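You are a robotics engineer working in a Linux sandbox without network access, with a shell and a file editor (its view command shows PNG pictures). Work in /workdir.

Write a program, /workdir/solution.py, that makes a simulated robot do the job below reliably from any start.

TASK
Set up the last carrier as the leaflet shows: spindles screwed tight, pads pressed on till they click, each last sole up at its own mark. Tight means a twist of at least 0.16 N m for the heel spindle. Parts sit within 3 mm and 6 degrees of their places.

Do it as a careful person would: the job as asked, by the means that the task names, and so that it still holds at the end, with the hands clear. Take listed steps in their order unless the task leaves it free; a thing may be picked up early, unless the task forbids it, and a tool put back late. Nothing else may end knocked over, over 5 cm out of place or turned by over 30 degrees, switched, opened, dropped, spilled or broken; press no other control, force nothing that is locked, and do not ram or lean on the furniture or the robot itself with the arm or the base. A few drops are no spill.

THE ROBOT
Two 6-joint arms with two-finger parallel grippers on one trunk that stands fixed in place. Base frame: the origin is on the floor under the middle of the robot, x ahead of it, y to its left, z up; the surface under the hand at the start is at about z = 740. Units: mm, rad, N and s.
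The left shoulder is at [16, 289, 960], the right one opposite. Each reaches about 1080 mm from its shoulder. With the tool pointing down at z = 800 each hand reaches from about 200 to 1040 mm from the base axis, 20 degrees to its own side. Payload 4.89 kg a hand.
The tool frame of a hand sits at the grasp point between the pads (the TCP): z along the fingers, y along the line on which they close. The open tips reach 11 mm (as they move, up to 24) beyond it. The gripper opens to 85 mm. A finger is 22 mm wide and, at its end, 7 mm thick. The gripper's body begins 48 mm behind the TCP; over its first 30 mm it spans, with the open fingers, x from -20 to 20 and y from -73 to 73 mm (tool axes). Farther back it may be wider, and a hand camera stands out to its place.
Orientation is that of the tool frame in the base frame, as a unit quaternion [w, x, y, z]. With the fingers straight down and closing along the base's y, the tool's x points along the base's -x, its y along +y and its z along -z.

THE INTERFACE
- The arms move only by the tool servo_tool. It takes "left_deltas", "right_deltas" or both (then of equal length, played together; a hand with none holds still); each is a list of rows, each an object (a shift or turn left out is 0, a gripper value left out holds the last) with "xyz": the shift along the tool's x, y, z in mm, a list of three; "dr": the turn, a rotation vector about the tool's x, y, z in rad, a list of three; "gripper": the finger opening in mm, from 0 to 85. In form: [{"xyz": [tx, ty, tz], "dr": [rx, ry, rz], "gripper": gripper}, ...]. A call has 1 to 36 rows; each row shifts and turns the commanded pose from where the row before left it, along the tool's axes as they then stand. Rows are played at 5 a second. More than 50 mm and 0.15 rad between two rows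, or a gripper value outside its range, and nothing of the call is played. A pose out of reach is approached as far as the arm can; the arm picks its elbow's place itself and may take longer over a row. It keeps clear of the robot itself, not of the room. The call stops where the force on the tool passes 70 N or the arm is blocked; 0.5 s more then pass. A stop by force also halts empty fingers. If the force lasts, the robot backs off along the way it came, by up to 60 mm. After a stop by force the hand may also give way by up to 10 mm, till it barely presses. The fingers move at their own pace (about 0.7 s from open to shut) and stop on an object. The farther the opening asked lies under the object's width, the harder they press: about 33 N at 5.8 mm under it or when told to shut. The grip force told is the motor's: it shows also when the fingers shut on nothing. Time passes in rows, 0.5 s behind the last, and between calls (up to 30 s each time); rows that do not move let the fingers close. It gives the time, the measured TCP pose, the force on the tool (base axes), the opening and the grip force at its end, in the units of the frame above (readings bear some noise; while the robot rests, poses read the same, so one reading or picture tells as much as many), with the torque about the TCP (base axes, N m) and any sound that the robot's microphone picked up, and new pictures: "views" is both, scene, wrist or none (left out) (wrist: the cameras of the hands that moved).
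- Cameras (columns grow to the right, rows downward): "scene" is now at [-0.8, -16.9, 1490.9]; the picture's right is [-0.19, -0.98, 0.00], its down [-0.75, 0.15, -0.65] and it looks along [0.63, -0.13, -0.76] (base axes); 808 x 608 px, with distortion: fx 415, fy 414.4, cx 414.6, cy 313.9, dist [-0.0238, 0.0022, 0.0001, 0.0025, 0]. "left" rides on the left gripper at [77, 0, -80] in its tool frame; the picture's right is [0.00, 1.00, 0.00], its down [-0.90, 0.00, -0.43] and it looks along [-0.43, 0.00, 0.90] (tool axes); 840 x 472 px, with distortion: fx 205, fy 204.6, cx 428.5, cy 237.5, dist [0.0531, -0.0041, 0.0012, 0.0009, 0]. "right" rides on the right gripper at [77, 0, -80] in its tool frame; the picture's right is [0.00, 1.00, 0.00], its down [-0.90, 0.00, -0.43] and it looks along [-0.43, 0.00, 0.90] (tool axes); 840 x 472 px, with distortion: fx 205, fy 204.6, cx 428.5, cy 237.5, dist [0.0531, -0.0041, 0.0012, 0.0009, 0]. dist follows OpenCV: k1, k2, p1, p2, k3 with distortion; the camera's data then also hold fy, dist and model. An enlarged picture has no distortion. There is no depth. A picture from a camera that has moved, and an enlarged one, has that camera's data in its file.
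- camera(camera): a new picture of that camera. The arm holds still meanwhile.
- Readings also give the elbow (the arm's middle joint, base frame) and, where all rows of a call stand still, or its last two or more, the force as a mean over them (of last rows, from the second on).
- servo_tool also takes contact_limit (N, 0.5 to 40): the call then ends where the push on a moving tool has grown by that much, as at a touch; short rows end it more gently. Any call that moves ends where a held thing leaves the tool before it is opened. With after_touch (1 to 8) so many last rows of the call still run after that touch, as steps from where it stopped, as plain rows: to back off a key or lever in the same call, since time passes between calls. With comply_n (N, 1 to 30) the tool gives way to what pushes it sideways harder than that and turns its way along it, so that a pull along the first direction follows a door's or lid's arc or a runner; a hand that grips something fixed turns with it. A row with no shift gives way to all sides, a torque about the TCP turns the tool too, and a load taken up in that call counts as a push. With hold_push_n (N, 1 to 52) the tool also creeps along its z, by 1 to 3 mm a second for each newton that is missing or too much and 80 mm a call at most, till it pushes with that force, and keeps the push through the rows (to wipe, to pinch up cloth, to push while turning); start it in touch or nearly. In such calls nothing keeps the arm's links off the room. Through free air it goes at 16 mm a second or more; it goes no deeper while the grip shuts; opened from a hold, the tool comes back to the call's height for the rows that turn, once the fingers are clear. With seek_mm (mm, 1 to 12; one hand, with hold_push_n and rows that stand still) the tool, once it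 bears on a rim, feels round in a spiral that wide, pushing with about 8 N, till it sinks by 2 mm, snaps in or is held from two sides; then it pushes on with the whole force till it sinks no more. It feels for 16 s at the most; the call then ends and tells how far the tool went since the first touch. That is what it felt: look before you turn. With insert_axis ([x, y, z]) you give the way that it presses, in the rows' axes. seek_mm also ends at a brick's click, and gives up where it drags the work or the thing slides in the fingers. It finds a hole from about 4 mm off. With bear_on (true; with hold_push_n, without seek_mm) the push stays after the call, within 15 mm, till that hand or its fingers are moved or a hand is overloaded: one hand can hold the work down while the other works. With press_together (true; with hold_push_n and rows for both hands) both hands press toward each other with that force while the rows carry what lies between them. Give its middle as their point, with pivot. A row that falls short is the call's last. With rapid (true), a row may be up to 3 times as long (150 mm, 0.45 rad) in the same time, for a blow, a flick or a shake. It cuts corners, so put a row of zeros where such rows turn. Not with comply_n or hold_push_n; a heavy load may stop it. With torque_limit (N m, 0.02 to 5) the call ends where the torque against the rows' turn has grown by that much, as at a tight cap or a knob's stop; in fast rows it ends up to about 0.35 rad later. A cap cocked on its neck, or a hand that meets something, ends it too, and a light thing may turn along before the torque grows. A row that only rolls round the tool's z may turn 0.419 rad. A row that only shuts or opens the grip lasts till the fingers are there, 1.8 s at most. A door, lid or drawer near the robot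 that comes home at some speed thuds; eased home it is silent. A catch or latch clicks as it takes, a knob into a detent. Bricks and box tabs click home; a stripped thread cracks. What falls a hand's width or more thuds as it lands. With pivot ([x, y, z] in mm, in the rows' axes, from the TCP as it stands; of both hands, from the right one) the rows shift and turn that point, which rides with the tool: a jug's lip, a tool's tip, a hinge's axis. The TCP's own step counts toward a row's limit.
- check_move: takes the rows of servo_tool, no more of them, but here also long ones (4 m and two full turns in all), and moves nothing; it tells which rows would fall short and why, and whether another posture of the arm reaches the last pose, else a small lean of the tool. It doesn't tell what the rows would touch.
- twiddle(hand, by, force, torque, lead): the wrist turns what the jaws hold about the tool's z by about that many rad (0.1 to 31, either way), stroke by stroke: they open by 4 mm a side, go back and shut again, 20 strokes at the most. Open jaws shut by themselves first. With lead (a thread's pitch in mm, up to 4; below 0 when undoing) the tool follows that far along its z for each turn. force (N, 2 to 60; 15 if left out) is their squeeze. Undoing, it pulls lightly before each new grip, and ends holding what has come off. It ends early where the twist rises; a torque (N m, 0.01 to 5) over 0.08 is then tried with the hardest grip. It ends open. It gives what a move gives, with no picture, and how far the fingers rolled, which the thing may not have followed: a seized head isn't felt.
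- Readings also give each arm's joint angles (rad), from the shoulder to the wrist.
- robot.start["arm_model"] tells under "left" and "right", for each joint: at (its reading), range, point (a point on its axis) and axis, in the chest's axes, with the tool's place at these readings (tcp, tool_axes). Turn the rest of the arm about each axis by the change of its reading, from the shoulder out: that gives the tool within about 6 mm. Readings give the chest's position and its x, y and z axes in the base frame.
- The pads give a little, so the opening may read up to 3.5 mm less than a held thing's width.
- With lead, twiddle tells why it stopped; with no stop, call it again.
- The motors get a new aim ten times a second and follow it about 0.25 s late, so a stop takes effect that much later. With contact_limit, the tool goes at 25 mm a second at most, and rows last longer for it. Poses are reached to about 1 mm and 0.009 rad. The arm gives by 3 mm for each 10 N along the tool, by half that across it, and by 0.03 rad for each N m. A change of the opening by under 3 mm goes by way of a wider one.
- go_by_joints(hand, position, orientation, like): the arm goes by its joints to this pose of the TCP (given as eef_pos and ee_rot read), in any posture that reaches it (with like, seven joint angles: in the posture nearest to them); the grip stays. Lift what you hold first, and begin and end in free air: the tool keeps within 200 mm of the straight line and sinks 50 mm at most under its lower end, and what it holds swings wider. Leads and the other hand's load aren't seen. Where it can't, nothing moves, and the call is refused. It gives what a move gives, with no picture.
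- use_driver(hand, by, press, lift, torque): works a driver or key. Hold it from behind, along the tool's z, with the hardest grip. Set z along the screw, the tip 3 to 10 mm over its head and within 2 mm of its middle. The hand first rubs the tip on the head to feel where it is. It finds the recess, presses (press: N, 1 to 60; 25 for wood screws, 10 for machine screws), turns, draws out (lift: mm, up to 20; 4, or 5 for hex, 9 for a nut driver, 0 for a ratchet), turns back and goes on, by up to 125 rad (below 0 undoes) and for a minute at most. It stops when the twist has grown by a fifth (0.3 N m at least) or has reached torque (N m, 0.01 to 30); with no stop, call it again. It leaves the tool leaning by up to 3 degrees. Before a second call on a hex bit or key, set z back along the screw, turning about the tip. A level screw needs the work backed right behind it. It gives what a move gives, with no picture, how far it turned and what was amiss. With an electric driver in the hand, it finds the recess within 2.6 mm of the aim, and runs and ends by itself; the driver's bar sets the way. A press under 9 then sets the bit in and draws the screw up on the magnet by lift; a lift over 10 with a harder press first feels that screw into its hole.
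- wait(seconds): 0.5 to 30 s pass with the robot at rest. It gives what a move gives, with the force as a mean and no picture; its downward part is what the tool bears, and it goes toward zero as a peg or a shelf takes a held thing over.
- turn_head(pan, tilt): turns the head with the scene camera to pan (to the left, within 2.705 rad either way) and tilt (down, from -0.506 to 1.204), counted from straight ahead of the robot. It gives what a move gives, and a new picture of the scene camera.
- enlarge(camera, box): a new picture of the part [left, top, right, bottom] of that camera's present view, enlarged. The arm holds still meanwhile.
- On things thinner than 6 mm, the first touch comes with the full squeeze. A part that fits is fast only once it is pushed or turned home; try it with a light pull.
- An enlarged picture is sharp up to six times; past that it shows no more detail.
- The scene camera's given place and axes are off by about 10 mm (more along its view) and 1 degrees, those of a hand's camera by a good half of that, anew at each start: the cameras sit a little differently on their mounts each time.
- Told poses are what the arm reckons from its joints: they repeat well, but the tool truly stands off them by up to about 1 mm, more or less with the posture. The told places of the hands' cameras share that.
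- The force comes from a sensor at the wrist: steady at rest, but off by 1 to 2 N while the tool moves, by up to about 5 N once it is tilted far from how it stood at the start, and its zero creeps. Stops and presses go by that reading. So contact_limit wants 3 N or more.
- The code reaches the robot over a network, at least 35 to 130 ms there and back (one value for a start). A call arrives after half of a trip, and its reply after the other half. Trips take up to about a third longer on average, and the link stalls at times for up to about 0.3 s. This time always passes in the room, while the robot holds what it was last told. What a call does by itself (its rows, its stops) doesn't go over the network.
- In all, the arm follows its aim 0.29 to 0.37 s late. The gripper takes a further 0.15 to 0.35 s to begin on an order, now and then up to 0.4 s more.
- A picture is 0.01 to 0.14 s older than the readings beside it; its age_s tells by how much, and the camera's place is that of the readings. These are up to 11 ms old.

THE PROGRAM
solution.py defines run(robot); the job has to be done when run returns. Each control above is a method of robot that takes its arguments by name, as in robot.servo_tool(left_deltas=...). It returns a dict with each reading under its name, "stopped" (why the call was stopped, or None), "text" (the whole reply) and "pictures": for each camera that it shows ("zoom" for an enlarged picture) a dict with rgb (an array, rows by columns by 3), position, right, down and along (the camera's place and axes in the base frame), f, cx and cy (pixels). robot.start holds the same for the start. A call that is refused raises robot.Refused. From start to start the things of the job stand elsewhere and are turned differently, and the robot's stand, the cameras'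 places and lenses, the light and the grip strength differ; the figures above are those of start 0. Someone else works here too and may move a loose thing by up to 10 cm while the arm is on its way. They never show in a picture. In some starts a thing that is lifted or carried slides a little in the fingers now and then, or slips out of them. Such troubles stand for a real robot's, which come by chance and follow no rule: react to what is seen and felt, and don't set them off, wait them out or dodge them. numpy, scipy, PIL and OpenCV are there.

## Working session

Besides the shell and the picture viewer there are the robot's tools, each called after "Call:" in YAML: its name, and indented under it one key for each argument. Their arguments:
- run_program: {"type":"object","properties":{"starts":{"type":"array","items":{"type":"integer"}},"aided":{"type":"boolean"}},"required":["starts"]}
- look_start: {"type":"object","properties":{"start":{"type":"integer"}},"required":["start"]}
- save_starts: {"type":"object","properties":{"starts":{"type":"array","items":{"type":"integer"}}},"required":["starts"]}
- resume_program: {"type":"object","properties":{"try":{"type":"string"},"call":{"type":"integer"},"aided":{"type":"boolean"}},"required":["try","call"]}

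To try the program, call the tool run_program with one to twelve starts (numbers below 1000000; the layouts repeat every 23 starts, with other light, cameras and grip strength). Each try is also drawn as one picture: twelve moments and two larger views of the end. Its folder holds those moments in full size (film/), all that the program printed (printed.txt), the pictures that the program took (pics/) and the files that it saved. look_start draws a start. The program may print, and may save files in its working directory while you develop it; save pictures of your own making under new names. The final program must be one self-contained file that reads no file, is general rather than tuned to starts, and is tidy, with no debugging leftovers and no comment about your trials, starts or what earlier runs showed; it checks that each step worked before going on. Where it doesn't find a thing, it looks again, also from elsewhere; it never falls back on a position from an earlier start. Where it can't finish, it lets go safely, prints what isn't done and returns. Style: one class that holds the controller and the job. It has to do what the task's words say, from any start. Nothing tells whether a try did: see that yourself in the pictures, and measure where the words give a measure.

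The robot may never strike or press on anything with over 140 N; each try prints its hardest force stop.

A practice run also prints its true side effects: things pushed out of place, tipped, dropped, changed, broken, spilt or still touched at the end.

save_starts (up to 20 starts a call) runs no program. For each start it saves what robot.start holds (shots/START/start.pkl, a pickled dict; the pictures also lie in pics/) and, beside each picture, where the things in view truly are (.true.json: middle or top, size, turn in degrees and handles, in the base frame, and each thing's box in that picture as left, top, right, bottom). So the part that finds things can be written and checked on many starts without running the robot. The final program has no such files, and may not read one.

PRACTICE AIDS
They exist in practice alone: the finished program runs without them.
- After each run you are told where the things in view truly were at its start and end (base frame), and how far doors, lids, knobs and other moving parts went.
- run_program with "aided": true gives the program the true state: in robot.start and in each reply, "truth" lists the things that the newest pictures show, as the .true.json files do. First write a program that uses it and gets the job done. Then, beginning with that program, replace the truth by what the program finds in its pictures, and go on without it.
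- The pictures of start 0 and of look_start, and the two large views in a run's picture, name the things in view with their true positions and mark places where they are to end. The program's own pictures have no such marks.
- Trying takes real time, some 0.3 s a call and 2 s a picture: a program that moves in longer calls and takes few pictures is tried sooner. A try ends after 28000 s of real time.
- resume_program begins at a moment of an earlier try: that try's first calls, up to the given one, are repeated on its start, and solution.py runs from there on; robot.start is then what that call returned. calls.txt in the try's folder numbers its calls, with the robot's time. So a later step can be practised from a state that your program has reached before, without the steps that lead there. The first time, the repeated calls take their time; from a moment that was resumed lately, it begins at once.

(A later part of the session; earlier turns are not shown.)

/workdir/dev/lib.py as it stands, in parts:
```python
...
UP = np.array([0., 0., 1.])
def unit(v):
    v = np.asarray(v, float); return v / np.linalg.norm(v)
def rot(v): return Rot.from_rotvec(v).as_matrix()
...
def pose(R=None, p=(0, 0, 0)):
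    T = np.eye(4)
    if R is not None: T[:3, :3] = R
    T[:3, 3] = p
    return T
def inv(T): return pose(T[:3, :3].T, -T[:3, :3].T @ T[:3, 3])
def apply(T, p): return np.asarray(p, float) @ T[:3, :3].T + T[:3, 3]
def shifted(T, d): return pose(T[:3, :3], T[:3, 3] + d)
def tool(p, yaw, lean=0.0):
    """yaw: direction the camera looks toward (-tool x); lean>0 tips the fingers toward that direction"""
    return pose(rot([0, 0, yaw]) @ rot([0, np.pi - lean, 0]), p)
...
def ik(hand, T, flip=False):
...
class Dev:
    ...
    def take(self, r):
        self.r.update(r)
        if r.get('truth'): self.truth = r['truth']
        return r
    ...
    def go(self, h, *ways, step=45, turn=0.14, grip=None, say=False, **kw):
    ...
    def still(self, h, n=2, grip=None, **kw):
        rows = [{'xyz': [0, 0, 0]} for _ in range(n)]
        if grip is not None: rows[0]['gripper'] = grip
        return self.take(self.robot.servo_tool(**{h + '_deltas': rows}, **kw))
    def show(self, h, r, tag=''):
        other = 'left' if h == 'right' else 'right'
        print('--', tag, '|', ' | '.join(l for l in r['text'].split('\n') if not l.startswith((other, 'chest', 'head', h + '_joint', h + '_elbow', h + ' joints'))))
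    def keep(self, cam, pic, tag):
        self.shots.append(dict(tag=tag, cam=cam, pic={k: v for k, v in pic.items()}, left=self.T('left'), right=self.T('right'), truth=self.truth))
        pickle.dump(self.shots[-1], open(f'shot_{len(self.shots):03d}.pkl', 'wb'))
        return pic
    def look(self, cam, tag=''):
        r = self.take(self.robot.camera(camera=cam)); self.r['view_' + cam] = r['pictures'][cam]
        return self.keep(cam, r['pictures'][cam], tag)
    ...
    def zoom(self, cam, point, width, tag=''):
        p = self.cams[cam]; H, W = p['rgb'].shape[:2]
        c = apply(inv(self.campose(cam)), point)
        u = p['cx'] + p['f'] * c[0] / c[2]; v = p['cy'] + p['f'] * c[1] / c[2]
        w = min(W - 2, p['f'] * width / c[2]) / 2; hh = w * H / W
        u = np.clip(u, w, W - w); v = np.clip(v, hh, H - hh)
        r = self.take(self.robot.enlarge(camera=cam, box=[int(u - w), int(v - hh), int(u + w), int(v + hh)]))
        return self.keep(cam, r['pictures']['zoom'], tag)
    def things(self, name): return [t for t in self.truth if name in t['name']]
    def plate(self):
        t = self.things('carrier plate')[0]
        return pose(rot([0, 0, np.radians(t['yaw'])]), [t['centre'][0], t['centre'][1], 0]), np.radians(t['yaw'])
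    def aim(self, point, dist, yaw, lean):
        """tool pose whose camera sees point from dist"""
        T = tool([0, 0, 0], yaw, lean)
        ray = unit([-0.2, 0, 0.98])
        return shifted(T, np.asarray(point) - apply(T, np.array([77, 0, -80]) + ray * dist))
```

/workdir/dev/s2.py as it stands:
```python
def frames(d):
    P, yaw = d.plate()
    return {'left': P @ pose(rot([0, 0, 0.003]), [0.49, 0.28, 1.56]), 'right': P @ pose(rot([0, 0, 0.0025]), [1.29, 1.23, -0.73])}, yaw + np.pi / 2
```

View /workdir/pics/a.png

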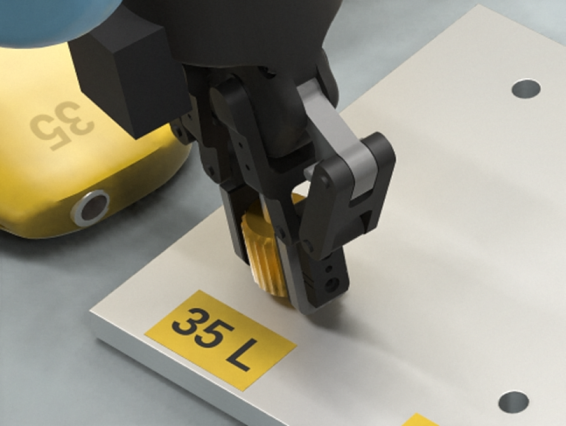

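```bash
cd /workdir; python3 - <<'EOF'
s=open('/workdir/dev/lib.py').read()
i=s.index("    def show("); j=s.index("    def keep(")
s=s[:i]+'''    def show(self, h, r, tag=''):
        skip = ('left', 'right', 'chest', 'head', 'clock')
        extra = [l[:150] for l in r['text'].split('\\n') if not l.startswith(skip)]
        print('--', tag, 't', r['clock'], 'p', r[h + '_eef_pos'], 'F', r.get(h + '_mean force', r[h + '_contact_force']), 'M', r[h + '_moment'], 'w', r[h + '_opening'], r[h + '_gripper_force'], 'q6', r[h + '_joint angles'][6], *extra)
        return r
'''+s[j:]
open('/workdir/dev/lib.py','w').write(s)
EOF
cat > dev/e4.py <<'EOF'
def run(robot):
    d = Dev(robot); h = 'left'
    Z = {'xyz': [0, 0, 0]}
    servo = lambda rows, **kw: d.take(robot.servo_tool(left_deltas=rows, **kw))
    d.show(h, servo([Z] + [{'dr': [0, 0, 0.4]}] * 10 + [Z], hold_push_n=4), 'first')
    d.show(h, servo([{'xyz': [0, 0, -2.5]}, Z, Z, Z]), 'pull')
    d.show(h, servo([{'xyz': [0, 0, 1.5]}, Z, Z, Z]), 'back')
    d.show(h, servo([{'gripper': 36}] + [{'dr': [0, 0, -0.41]}] * 14 + [{'gripper': 26.5}]), 'regrip')
    lead = 1.5 * 0.41 / 2 / np.pi
    for k in range(9):
        r = d.show(h, servo([{'dr': [0, 0, 0.41], 'xyz': [0, 0, lead]}] * 14, torque_limit=0.1), 'turn')
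        if r['stopped']: break
        d.show(h, servo([{'gripper': 36}] + [{'dr': [0, 0, -0.41]}] * 14 + [{'gripper': 26.5}]), 'regrip')
    d.show(h, servo([Z] * 3), 'rest')
    d.show(h, servo([{'gripper': 36}] + [{'dr': [0, 0, -0.1]}] * 3 + [{'gripper': 15}, Z, Z]), 'regrip')
    for k in range(24):
        r = d.show(h, servo([{'dr': [0, 0, 0.02 if k < 12 else 0.06]}, Z]), 'more')
EOF
cat dev/lib.py dev/s2.py dev/e4.py > solution.py
```

```text
(no output)
```

Call:
resume_program:
  try: "runs/006_start2"
  call: 11

```text
start 2: the program ran to its end; ended at 81 s after 35 calls; force stops 0; side effects: carrier spindle3 is still touched; picture: runs/008_start2/film.png
truly, at the start (base frame, mm): carrier plate middle [690.0, -68.0, 763.0], turned -135.0 degrees; toe post middle [378.0, -123.0, 799.0], turned -135.0 degrees; left-foot yellow last middle [892.0, 127.0, 779.0], turned -53.0 degrees; toe post middle [335.0, -166.0, 799.0], turned -135.0 degrees; right-foot yellow last middle [403.0, -362.0, 779.0], turned -37.0 degrees; toe post middle [293.0, -208.0, 799.0], turned -135.0 degrees; left-foot blue last middle [984.0, 218.0, 779.0], turned -53.0 degrees; toe post middle [250.0, -250.0, 799.0], turned -135.0 degrees; right-foot blue last middle [496.0, -269.0, 779.0], turned -37.0 degrees; lot tag middle [561.0, 61.0, 774.0], turned -135.0 degrees; heel spindle middle [873.0, 372.0, 800.0], turned -135.0 degrees; toe pad middle [660.0, 206.0, 757.0], turned 66.0 degrees; heel spindle middle [830.0, 329.0, 800.0], turned -135.0 degrees; toe pad middle [681.0, 148.0, 757.0], turned 176.0 degrees; heel spindle middle [788.0, 287.0, 800.0], turned -135.0 degrees; toe pad middle [536.0, 4.0, 757.0], turned 124.0 degrees
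truly, at the end (base frame, mm): carrier plate middle [690.0, -68.0, 763.0], turned -135.0 degrees; toe post middle [378.0, -123.0, 799.0], turned -135.0 degrees; left-foot yellow last middle [892.0, 127.0, 779.0], turned -53.0 degrees; toe post middle [335.0, -166.0, 799.0], turned -135.0 degrees; right-foot yellow last middle [403.0, -362.0, 779.0], turned -37.0 degrees; toe post middle [293.0, -208.0, 799.0], turned -135.0 degrees; left-foot blue last middle [983.0, 218.0, 779.0], turned -53.0 degrees; toe post middle [250.0, -250.0, 799.0], turned -135.0 degrees; right-foot blue last middle [496.0, -269.0, 779.0], turned -37.0 degrees; lot tag middle [561.0, 61.0, 774.0], turned -135.0 degrees; heel spindle middle [873.0, 372.0, 800.0], turned -135.0 degrees; toe pad middle [660.0, 206.0, 757.0], turned 66.0 degrees; heel spindle middle [830.0, 329.0, 800.0], turned -135.0 degrees; toe pad middle [681.0, 148.0, 757.0], turned 176.0 degrees; heel spindle middle [788.0, 287.0, 800.0], turned -135.0 degrees; toe pad middle [536.0, 4.0, 757.0], turned 124.0 degrees
 [0.18, -1.1, 0.34] M [0.01, -0.13, 0.0] w 27.7 32.7 q6 -2.04
-- more t 56.9 p [763.0, 78.8, 796.2] F [-0.7, -0.5, 0.6] M [0.03, -0.1, 0.01] w 27.7 32.5 q6 -2.058
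-- more t 58.0 p [763.0, 78.9, 796.2] F [-0.8, 0.1, 0.2] M [-0.01, -0.1, 0.02] w 27.7 32.7 q6 -2.082
-- more t 59.0 p [763.0, 78.9, 796.2] F [-0.5, -0.2, 0.3] M [0.05, -0.07, 0.04] w 27.7 32.9 q6 -2.098
-- more t 60.1 p [763.0, 78.9, 796.2] F [-0.7, -0.4, 0.0] M [0.08, -0.09, 0.03] w 27.7 32.6 q6 -2.117
-- more t 61.1 p [762.9, 78.9, 796.2] F [-1.1, 0.5, 0.4] M [-0.05, -0.13, 0.01] w 27.7 32.8 q6 -2.142
-- more t 62.2 p [762.9, 78.9, 796.2] F [-1.2, 0.2, 0.2] M [-0.02, -0.16, 0.03] w 27.7 32.8 q6 -2.157
-- more t 63.3 p [762.9, 78.9, 796.2] F [-1.2, 0.0, 0.5] M [-0.01, -0.16, 0.01] w 27.7 33.0 q6 -2.178
-- more t 64.3 p [762.9, 78.9, 796.2] F [-0.9, -0.1, 0.6] M [0.02, -0.12, 0.01] w 27.7 32.8 q6 -2.203
-- more t 65.4 p [762.9, 78.9, 796.2] F [-1.0, 0.3, 0.8] M [-0.03, -0.13, 0.02] w 27.7 32.7 q6 -2.218
-- more t 66.5 p [762.9, 79.0, 796.1] F [-0.8, -0.1, 1.4] M [0.0, -0.09, 0.02] w 27.7 33.0 q6 -2.239
-- more t 67.5 p [762.9, 79.0, 796.1] F [-1.3, 0.0, 1.2] M [-0.01, -0.14, 0.02] w 27.7 32.7 q6 -2.264
-- more t 68.6 p [762.9, 79.0, 796.1] F [-1.2, -0.3, 1.1] M [0.04, -0.14, 0.03] w 27.7 32.7 q6 -2.279
-- more t 69.7 p [762.8, 79.0, 796.1] F [-1.2, 0.7, 0.2] M [-0.08, -0.12, 0.03] w 27.7 33.1 q6 -2.346
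-- more t 70.7 p [762.8, 79.1, 796.1] F [-0.8, 0.2, 0.7] M [-0.02, -0.04, 0.0] w 27.7 32.9 q6 -2.4
-- more t 71.8 p [762.8, 79.1, 796.1] F [-0.8, -0.2, 0.8] M [0.06, -0.08, 0.03] w 27.7 32.8 q6 -2.463
-- more t 72.9 p [762.8, 79.2, 796.1] F [-0.5, 0.3, -0.1] M [0.0, -0.06, -0.02] w 27.7 32.6 q6 -2.524
-- more t 73.9 p [762.8, 79.2, 796.1] F [-1.1, -0.1, 0.0] M [0.04, -0.14, 0.01] w 27.7 32.9 q6 -2.583
-- more t 75.0 p [762.8, 79.3, 796.0] F [-0.9, -0.1, 0.5] M [0.05, -0.09, 0.0] w 27.7 32.8 q6 -2.641
-- more t 76.0 p [762.7, 79.3, 796.0] F [-1.1, -0.1, -0.1] M [0.04, -0.16, 0.04] w 27.7 32.9 q6 -2.7
-- more t 77.1 p [762.7, 79.4, 796.0] F [-1.0, -0.1, 0.0] M [0.03, -0.13, 0.04] w 27.7 32.7 q6 -2.763
-- more t 78.2 p [762.7, 79.4, 796.0] F [-0.5, 0.0, 0.7] M [0.01, -0.03, 0.02] w 27.7 32.9 q6 -2.824
-- more t 79.2 p [762.7, 79.5, 796.0] F [-1.2, 0.4, 0.0] M [-0.04, -0.17, 0.02] w 27.7 33.1 q6 -2.885
-- more t 80.3 p [762.7, 79.5, 796.0] F [-1.0, -0.1, 0.1] M [0.04, -0.12, 0.02] w 27.7 33.2 q6 -2.943
-- more t 81.4 p [762.7, 79.5, 795.9] F [-1.3, 2.4, 0.5] M [0.06, -0.17, 0.03] w 27.7 32.9 q6 -3.004
```

```bash
cat /workdir/runs/008*/printed.txt | head -28
```

```text
-- first t 21.6 p [764.3, 79.4, 800.0] F [5.5, 0.7, 1.9] M [0.04, -0.11, 0.03] w 28.1 32.5 q6 -2.943
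-- pull t 23.1 p [764.2, 79.4, 800.1] F [5.5, -1.72, -4.47] M [-0.01, -0.45, -0.01] w 28.1 32.9 q6 -2.943
-- back t 24.5 p [764.2, 79.4, 800.1] F [5.17, -1.41, -2.71] M [0.0, -0.37, -0.01] w 28.1 32.7 q6 -2.943
-- regrip t 30.0 p [762.9, 79.9, 800.1] F [0.9, 1.5, 0.0] M [0.12, -0.1, -0.01] w 27.7 3.9 q6 2.805
-- turn t 34.2 p [763.5, 79.3, 798.9] F [3.2, 0.4, -0.6] M [-0.08, -0.07, 0.03] w 27.7 3.8 q6 -2.939
-- regrip t 39.3 p [762.8, 79.8, 799.4] F [1.7, 1.4, 1.0] M [0.09, -0.01, 0.03] w 28.1 4.4 q6 2.806
-- turn t 42.8 p [762.6, 79.6, 797.6] F [-1.0, 0.6, 0.7] M [0.04, -0.02, -0.01] w 27.7 3.1 q6 -2.941
-- regrip t 47.9 p [762.8, 79.9, 797.4] F [0.7, 1.4, 0.3] M [0.03, -0.08, 0.03] w 28.1 4.4 q6 2.806
-- turn t 51.3 p [762.8, 79.0, 796.2] F [0.3, 0.8, -0.6] M [-0.16, -0.05, 0.02] w 27.7 2.5 q6 -2.36 stopped in row 14 (left hand): the held thing left the tool; the commanded pose is now the measured one
-- rest t 52.6 p [762.8, 79.0, 796.2] F [0.2, -0.24, 0.93] M [-0.03, -0.1, 0.03] w 27.7 2.9 q6 -2.342
-- regrip t 55.8 p [763.0, 78.8, 796.2] F [0.18, -1.1, 0.34] M [0.01, -0.13, 0.0] w 27.7 32.7 q6 -2.04
-- more t 56.9 p [763.0, 78.8, 796.2] F [-0.7, -0.5, 0.6] M [0.03, -0.1, 0.01] w 27.7 32.5 q6 -2.058
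-- more t 58.0 p [763.0, 78.9, 796.2] F [-0.8, 0.1, 0.2] M [-0.01, -0.1, 0.02] w 27.7 32.7 q6 -2.082
-- more t 59.0 p [763.0, 78.9, 796.2] F [-0.5, -0.2, 0.3] M [0.05, -0.07, 0.04] w 27.7 32.9 q6 -2.098
-- more t 60.1 p [763.0, 78.9, 796.2] F [-0.7, -0.4, 0.0] M [0.08, -0.09, 0.03] w 27.7 32.6 q6 -2.117
-- more t 61.1 p [762.9, 78.9, 796.2] F [-1.1, 0.5, 0.4] M [-0.05, -0.13, 0.01] w 27.7 32.8 q6 -2.142
-- more t 62.2 p [762.9, 78.9, 796.2] F [-1.2, 0.2, 0.2] M [-0.02, -0.16, 0.03] w 27.7 32.8 q6 -2.157
-- more t 63.3 p [762.9, 78.9, 796.2] F [-1.2, 0.0, 0.5] M [-0.01, -0.16, 0.01] w 27.7 33.0 q6 -2.178
-- more t 64.3 p [762.9, 78.9, 796.2] F [-0.9, -0.1, 0.6] M [0.02, -0.12, 0.01] w 27.7 32.8 q6 -2.203
-- more t 65.4 p [762.9, 78.9, 796.2] F [-1.0, 0.3, 0.8] M [-0.03, -0.13, 0.02] w 27.7 32.7 q6 -2.218
-- more t 66.5 p [762.9, 79.0, 796.1] F [-0.8, -0.1, 1.4] M [0.0, -0.09, 0.02] w 27.7 33.0 q6 -2.239
-- more t 67.5 p [762.9, 79.0, 796.1] F [-1.3, 0.0, 1.2] M [-0.01, -0.14, 0.02] w 27.7 32.7 q6 -2.264
-- more t 68.6 p [762.9, 79.0, 796.1] F [-1.2, -0.3, 1.1] M [0.04, -0.14, 0.03] w 27.7 32.7 q6 -2.279
-- more t 69.7 p [762.8, 79.0, 796.1] F [-1.2, 0.7, 0.2] M [-0.08, -0.12, 0.03] w 27.7 33.1 q6 -2.346
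-- more t 70.7 p [762.8, 79.1, 796.1] F [-0.8, 0.2, 0.7] M [-0.02, -0.04, 0.0] w 27.7 32.9 q6 -2.4
-- more t 71.8 p [762.8, 79.1, 796.1] F [-0.8, -0.2, 0.8] M [0.06, -0.08, 0.03] w 27.7 32.8 q6 -2.463
-- more t 72.9 p [762.8, 79.2, 796.1] F [-0.5, 0.3, -0.1] M [0.0, -0.06, -0.02] w 27.7 32.6 q6 -2.524
-- more t 73.9 p [762.8, 79.2, 796.1] F [-1.1, -0.1, 0.0] M [0.04, -0.14, 0.01] w 27.7 32.9 q6 -2.583
```

```bash
cd /workdir; for r in runs/00[3-8]*; do echo $r; stat -c '%y %n' $r/solution.py $r/printed.txt $r/film.png $r/shot_001.pkl $(ls $r/shot_* 2>/dev/null | tail -1) $(ls $r/film/* | sed -n '1p;$p') 2>/dev/null| cut -c12-19,36-; done; stat -c '%y %n' dev/e*.py | cut -c12-19,36-; ps aux | head -20
```

```text
runs/003_start1
17:18:53 runs/003_start1/solution.py
17:19:12 runs/003_start1/printed.txt
00:00:00 runs/003_start1/film.png
00:00:00 runs/003_start1/film/00_0s.png
00:00:00 runs/003_start1/film/11_4s.png
runs/004_start2
17:24:02 runs/004_start2/solution.py
17:24:58 runs/004_start2/printed.txt
00:00:00 runs/004_start2/film.png
17:24:13 runs/004_start2/shot_001.pkl
17:24:59 runs/004_start2/shot_022.pkl
00:00:00 runs/004_start2/film/00_0s.png
00:00:00 runs/004_start2/film/11_51s.png
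runs/005_start2
17:27:38 runs/005_start2/solution.py
17:29:58 runs/005_start2/printed.txt
00:00:00 runs/005_start2/film.png
17:27:50 runs/005_start2/shot_001.pkl
17:30:00 runs/005_start2/shot_033.pkl
00:00:00 runs/005_start2/film/00_0s.png
00:00:00 runs/005_start2/film/11_119s.png
runs/006_start2
17:32:35 runs/006_start2/solution.py
17:36:56 runs/006_start2/printed.txt
00:00:00 runs/006_start2/film.png
17:32:45 runs/006_start2/shot_001.pkl
17:37:00 runs/006_start2/shot_005.pkl
00:00:00 runs/006_start2/film/00_0s.png
00:00:00 runs/006_start2/film/11_167s.png
runs/007_start2
17:38:15 runs/007_start2/solution.py
17:42:22 runs/007_start2/printed.txt
00:00:00 runs/007_start2/film.png
17:42:23 runs/007_start2/shot_001.pkl
17:42:23 runs/007_start2/shot_001.pkl
00:00:00 runs/007_start2/film/00_0s.png
00:00:00 runs/007_start2/film/11_154s.png
runs/008_start2
17:44:56 runs/008_start2/solution.py
17:48:51 runs/008_start2/printed.txt
00:00:00 runs/008_start2/film.png
00:00:00 runs/008_start2/film/00_17s.png
00:00:00 runs/008_start2/film/11_81s.png
17:23:18 dev/e1.py
17:26:59 dev/e2.py
17:32:04 dev/e3.py
17:44:04 dev/e4.py
USER       PID %CPU %MEM    VSZ   RSS TTY      STAT START   TIME COMMAND
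root         1  0.2  0.3  64688 12644 ?        S<Ll 16:49   0:09 /process_api --firecracker-init --addr 0.0.0.0:2024 --max-ws-buffer-size 32768 --block-local-connections --log-vsock-port 5002 --control-vsock-port 5001 --listen-vsock-port 2024 --tcp-readiness-only --auth-required
root         2  0.0  0.0      0     0 ?        S    16:49   0:00 [kthreadd]
root         3  0.0  0.0      0     0 ?        S    16:49   0:00 [pool_workqueue_release]
root         4  0.0  0.0      0     0 ?        I<   16:49   0:00 [kworker/R-rcu_gp]
root         5  0.0  0.0      0     0 ?        I<   16:49   0:00 [kworker/R-sync_wq]
root         6  0.0  0.0      0     0 ?        I<   16:49   0:00 [kworker/R-kvfree_rcu_reclaim]
root         7  0.0  0.0      0     0 ?        I<   16:49   0:00 [kworker/R-slub_flushwq]
root         8  0.0  0.0      0     0 ?        I<   16:49   0:00 [kworker/R-netns]
root        10  0.0  0.0      0     0 ?        I<   16:49   0:00 [kworker/0:0H-kblockd]
root        13  0.0  0.0      0     0 ?        I<   16:49   0:00 [kworker/R-mm_percpu_wq]
root        14  0.0  0.0      0     0 ?        S    16:49   0:00 [ksoftirqd/0]
root        15  0.0  0.0      0     0 ?        I    16:49   0:00 [rcu_preempt]
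root        16  0.0  0.0      0     0 ?        S    16:49   0:00 [rcu_exp_par_gp_kthread_worker/0]
root        17  0.0  0.0      0     0 ?        S    16:49   0:00 [rcu_exp_gp_kthread_worker]
root        18  0.0  0.0      0     0 ?        S    16:49   0:00 [migration/0]
root        19  0.0  0.0      0     0 ?        I<   16:49   0:00 [kworker/R-vmap_drain]
root        20  0.0  0.0      0     0 ?        I<   16:49   0:00 [kworker/R-vmap_drain_helpers]
root        21  0.0  0.0      0     0 ?        S    16:49   0:00 [cpuhp/0]
root        22  0.0  0.0      0     0 ?        S    16:49   0:00 [cpuhp/1]
```

```bash
cd /workdir
cat > dev/cal.py <<'EOF'
from scipy.optimize import least_squares
HOLES = np.array([[x, y, 761.] for y in (-52.5, 78.5) for x in (-156, -52, 52, 156)])
BASE = {'left': np.array([60., 420, 0]), 'right': np.array([60., -420, 0])}
def camT(p):
    U, _, V = np.linalg.svd(np.array([p['right'], p['down'], p['along']]).T); return pose(U @ V, p['position'])
def delta(x): return pose(rot(x[3:6]), x[:3])
def proj(p, C, X):
    c = apply(inv(C), X); return np.stack([p['cx'] + p['f'] * c[..., 0] / c[..., 2], p['cy'] + p['f'] * c[..., 1] / c[..., 2]], -1)
def calibrate(d, h, P0):
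    c = P0[:3, 3] - BASE[h]; rho = np.arctan2(c[1], c[0]); u = unit(c); c = BASE[h] + u * min(760, np.linalg.norm(c) - 40)
    obs = []
    for back, z, y, lean in ((0, 960, 1.4, 0), (60, 1040, 0, 0.45), (0, 960, -1.4, 0)):
        d.go(h, tool(c - u * back + z * UP, rho + y, lean))
        p = d.zoom(h, apply(P0, [0, 10, 761]), 750, 'plate'); C = camT(p)
        g = cv2.GaussianBlur(p['rgb'].max(2).astype(np.float32), (0, 0), 0.6); bg = cv2.morphologyEx(g, cv2.MORPH_CLOSE, np.ones((31, 31)))
        n, l, st, cc = cv2.connectedComponentsWithStats((g < 0.65 * bg).astype(np.uint8))
        r = np.c_[(cc[1:] - [p['cx'], p['cy']]) / p['f'], np.ones(n - 1)] @ C[:3, :3].T
        X = apply(inv(P0), C[:3, 3] + r * ((761 - C[2, 3]) / r[:, 2])[:, None])
        for H in HOLES:
            e = np.linalg.norm(X - H, axis=1); i = e.argmin(); x, y, w, hh, a = st[i + 1]
            if e[i] < 15 and a > 8 and x > 0 and y > 0 and x + w < 840 and y + hh < 472: obs.append((p, C, H, cc[i + 1]))
    def res(x):
        P = P0 @ pose(rot([0, 0, x[9]]), x[6:9])
        return np.concatenate([proj(p, C @ delta(x[:6]), apply(P, H)) - uv for p, C, H, uv in obs] + [x[:3] / 20, x[3:6] * 10, [x[8] / 3]])
    r = least_squares(res, np.zeros(10), loss='soft_l1', f_scale=0.5); x = r.x
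    print('cal', h, len(obs), x[:3], x[3:6] * 1000, x[6:9], x[9] * 1000, r.fun.std())
    P = P0 @ pose(rot([0, 0, x[9]]), x[6:9]); pickle.dump((delta(x[:6]), P), open(f'cal_{h}.pkl', 'wb'))
    return P
def park(d, h): d.go(h, tool([380, 620 if h == 'left' else -620, 1100], 0.5 if h == 'left' else -0.5))
Z = {'xyz': [0, 0, 0]}
def down(d, h, T, depth, limit=6, tag='down'):
    return d.show(h, d.go(h, shifted(T, -depth * UP), step=3, contact_limit=limit), tag)
EOF
cat > dev/e5.py <<'EOF'
def exp_parts(d):
    P0, yaw = d.plate(); fwd = yaw + np.pi / 2
    park(d, 'left'); h = 'right'; P = calibrate(d, h, P0); lean = 0.6
    G = tool(apply(P, [440, -182.5, 818]), fwd, 0.0); G = tool(apply(P, [260, -182.5, 818]), fwd + 0.3, lean)
    d.go(h, shifted(G, 110 * UP), grip=36); d.zoom(h, G[:3, 3], 200, 'post_hover'); d.go(h, shifted(G, 30 * UP), step=30); d.go(h, G, step=12)
    d.show(h, d.still(h, 1, grip=5), 'close')
    d.show(h, d.go(h, shifted(G, 20 * UP), shifted(G, 90 * UP), step=20), 'lift'); d.zoom(h, d.T(h)[:3, 3], 160, 'post_held')
    H = tool(apply(P, [52, 78.5, 810]), fwd + 1.2, lean)
    d.go(h, shifted(H, 100 * UP), shifted(H, 50 * UP)); d.look(h, 'post_over'); d.go(h, shifted(H, 15 * UP), step=15); print('H', H[:3, 3])
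    down(d, h, H, 4, 10); d.zoom('scene', H[:3, 3], 200)
    d.show(h, d.go(h, shifted(d.T(h), -4 * UP), step=2), 'push')
    d.still(h, 1, grip=40); d.go(h, shifted(H, 90 * UP)); d.zoom(h, H[:3, 3], 200, 'post_set')
    pad = min(d.things('toe pad'), key=lambda t: t['centre'][1]); c = apply(P @ inv(P0), pad['centre'])
    G = tool([c[0], c[1], c[2] - 8 + 26], fwd + np.pi / 2)
    d.go(h, shifted(G, 130 * UP), grip=42); d.zoom(h, c, 200, 'pad_hover'); d.go(h, shifted(G, 30 * UP), step=30); d.go(h, G, step=12)
    d.show(h, d.still(h, 1, grip=15), 'close')
    d.show(h, d.go(h, shifted(G, 130 * UP), step=30), 'lift'); d.zoom(h, d.T(h)[:3, 3], 160, 'pad_held')
    d.zoom('scene', d.T(h)[:3, 3], 200)
    H = tool(apply(P, [52, 78.5, 824 + 26]), fwd + np.pi / 2)
    d.go(h, shifted(H, 60 * UP)); d.zoom(h, H[:3, 3] - 20 * UP, 160, 'pad_over'); d.go(h, shifted(H, 12 * UP), step=15); print('H', H[:3, 3])
    down(d, h, H, 4, 5)
    for i in range(7): d.show(h, d.go(h, shifted(d.T(h), -2 * UP), step=2), 'push')
    d.show(h, d.go(h, shifted(d.T(h), 30 * UP), step=6), 'pull'); d.zoom('scene', H[:3, 3], 200)
def exp_last(d):
    P0, yaw = d.plate(); fwd = yaw + np.pi / 2
    park(d, 'right'); PL = calibrate(d, 'left', P0); park(d, 'left'); h = 'right'; P = calibrate(d, h, P0)
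    G = tool(apply(P, [300, 25, 795]), fwd + 0.1)
    d.go(h, shifted(G, 130 * UP), grip=80); d.show(h, d.go(h, shifted(G, 60 * UP), step=30), 'tare'); down(d, h, G, 0)
    d.show(h, d.still(h, 1, grip=20), 'close'); d.zoom('scene', G[:3, 3], 400)
    d.show(h, d.go(h, shifted(G, 20 * UP), shifted(G, 60 * UP), step=10), 'lift'); d.show(h, d.still(h, 4), 'held'); d.zoom('scene', G[:3, 3], 400); d.look(h, 'last_held')
    d.go(h, shifted(G, 200 * UP), step=30); c = np.array([520, -60, 1080.])
    d.go('left', d.aim(c, 330, -1.2, 1.2))
    n = 0
    for y, lean, roll in ((0, 0, 0), (-0.8, 0, 0), (-1.57, 0, 0), (-2.3, 0, 0), (-1.57, 0, 0), (0, 0, 0), (0.8, 0, 0), (1.57, 0, 0), (2.3, 0, 0), (2.8, 0, 0), (1.57, 0, 0), (0, 0, 0), (0, 0, 1.2), (0.8, 0, 1.2), (1.57, 0, 1.2), (2.4, 0, 1.2), (0.8, 0, 1.2), (-0.8, 0, 1.2), (-1.57, 0, 1.2)):
        T = tool(c, y, lean); T[:3, :3] = rot([roll, 0, 0]) @ T[:3, :3]
        d.show(h, d.go(h, T), 'pose'); d.zoom('left', c, 560, 'model'); n += 1
        if n % 3 == 1: d.zoom(h, d.T(h)[:3, 3], 400, 'inhand')
def exp_drag(d):
    P0, yaw = d.plate(); fwd = yaw + np.pi / 2; h = 'left'; P = calibrate(d, h, P0)
    tip = apply(P, [-308, -62, 812]); G = tool([0, 0, 0], fwd + 0.45, 0.8); G = shifted(G, tip - apply(G, [-11, 0, 24])); print(ik(h, G), ik(h, shifted(G, 60 * UP)))
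    d.go(h, shifted(G, 70 * UP), grip=22); d.go(h, shifted(G, 20 * UP), step=20); print('G', G[:3, 3]); down(d, h, G, 20, 4); d.zoom('scene', tip, 400)
    d.show(h, d.go(h, shifted(d.T(h), -4 * UP), step=2), 'press')
    for i in range(4): d.show(h, d.go(h, shifted(d.T(h), P[:3, :3] @ [3, -11, 0]), step=6), 'drag')
    d.zoom('scene', tip, 400); d.go(h, shifted(d.T(h), 60 * UP)); d.zoom('scene', tip, 400)
    park(d, h)
    G = tool(apply(P, [0, -182.5, 800]), fwd + np.pi / 2); G = tool(apply(P, [0, -182.5, 803]), fwd - np.pi / 2)
    d.go(h, shifted(G, 100 * UP), grip=24); d.zoom(h, G[:3, 3], 200, 'tag_hover'); d.go(h, shifted(G, 30 * UP), step=30); d.go(h, G, step=12)
    d.show(h, d.still(h, 1, grip=0), 'close'); d.show(h, d.go(h, shifted(G, 60 * UP), step=15), 'lift'); d.zoom(h, d.T(h)[:3, 3], 160, 'tag_held')
    H = tool(apply(P, [0, -99.5, 803 + 12]), fwd - np.pi / 2)
    d.go(h, shifted(H, 48 * UP)); d.zoom(h, H[:3, 3] - 30 * UP, 160, 'tag_over'); d.go(h, shifted(H, 20 * UP), step=15); print('H', H[:3, 3]); down(d, h, H, 6, 8)
    d.still(h, 1, grip=24); d.go(h, shifted(H, 80 * UP)); d.zoom('scene', H[:3, 3], 200)
def exp_screw(d):
    P0, yaw = d.plate(); fwd = yaw + np.pi / 2; park(d, 'right'); h = 'left'; P = calibrate(d, h, P0)
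    servo = lambda rows, **kw: d.take(d.robot.servo_tool(left_deltas=rows, **kw))
    G = tool(apply(P, [-260, -182.5, 799]), fwd + np.pi / 2)
    d.go(h, shifted(G, 110 * UP), grip=42); d.zoom(h, G[:3, 3], 200, 'spindle_hover'); d.go(h, shifted(G, 30 * UP), step=30); d.go(h, G, step=12)
    d.still(h, 1, grip=15); H = tool(apply(P, [-52, -52.5, 801]), fwd + np.pi / 2)
    d.go(h, shifted(G, 90 * UP), shifted(H, 90 * UP), shifted(H, 40 * UP)); d.zoom(h, H[:3, 3], 160, 'spindle_over'); d.go(h, shifted(H, 4 * UP), step=15); print('H', H[:3, 3]); down(d, h, H, 6, 5)
    d.show(h, servo([Z] + [{'dr': [0, 0, 0.4]}] * 10 + [Z], hold_push_n=4), 'first')
    lead = 1.5 * 0.41 / 2 / np.pi
    for k in range(9):
        servo([{'gripper': 36}] + [{'dr': [0, 0, -0.41], 'xyz': [0, 0, -0.1 if k == 0 else 0]}] * 14 + [{'gripper': 24.5}])
        r = d.show(h, servo([{'dr': [0, 0, 0.41], 'xyz': [0, 0, lead]}] * 14, torque_limit=0.1), 'turn')
        if r['stopped']: break
    d.show(h, servo([Z] * 3), 'rest')
    d.show(h, servo([{'gripper': 36}] + [{'dr': [0, 0, -0.3]}] * 4 + [{'gripper': 15}, Z, Z]), 'regrip')
    for k in range(14): r = d.show(h, servo([{'dr': [0, 0, 0.015 if k < 7 else 0.06]}, Z]), 'more')
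def run(robot):
    import time; t = time.time()
    d = Dev(robot); x = robot.start['left_eef_pos'][0]
    {588: exp_parts, 579: exp_last, 514: exp_drag, 535: exp_screw}[int(x)](d)
    print('wall', time.time() - t)
EOF
cat dev/lib.py dev/cal.py dev/e5.py > solution.py; python3 -c "import ast;ast.parse(open('solution.py').read())"
```

```text
(no output)
```

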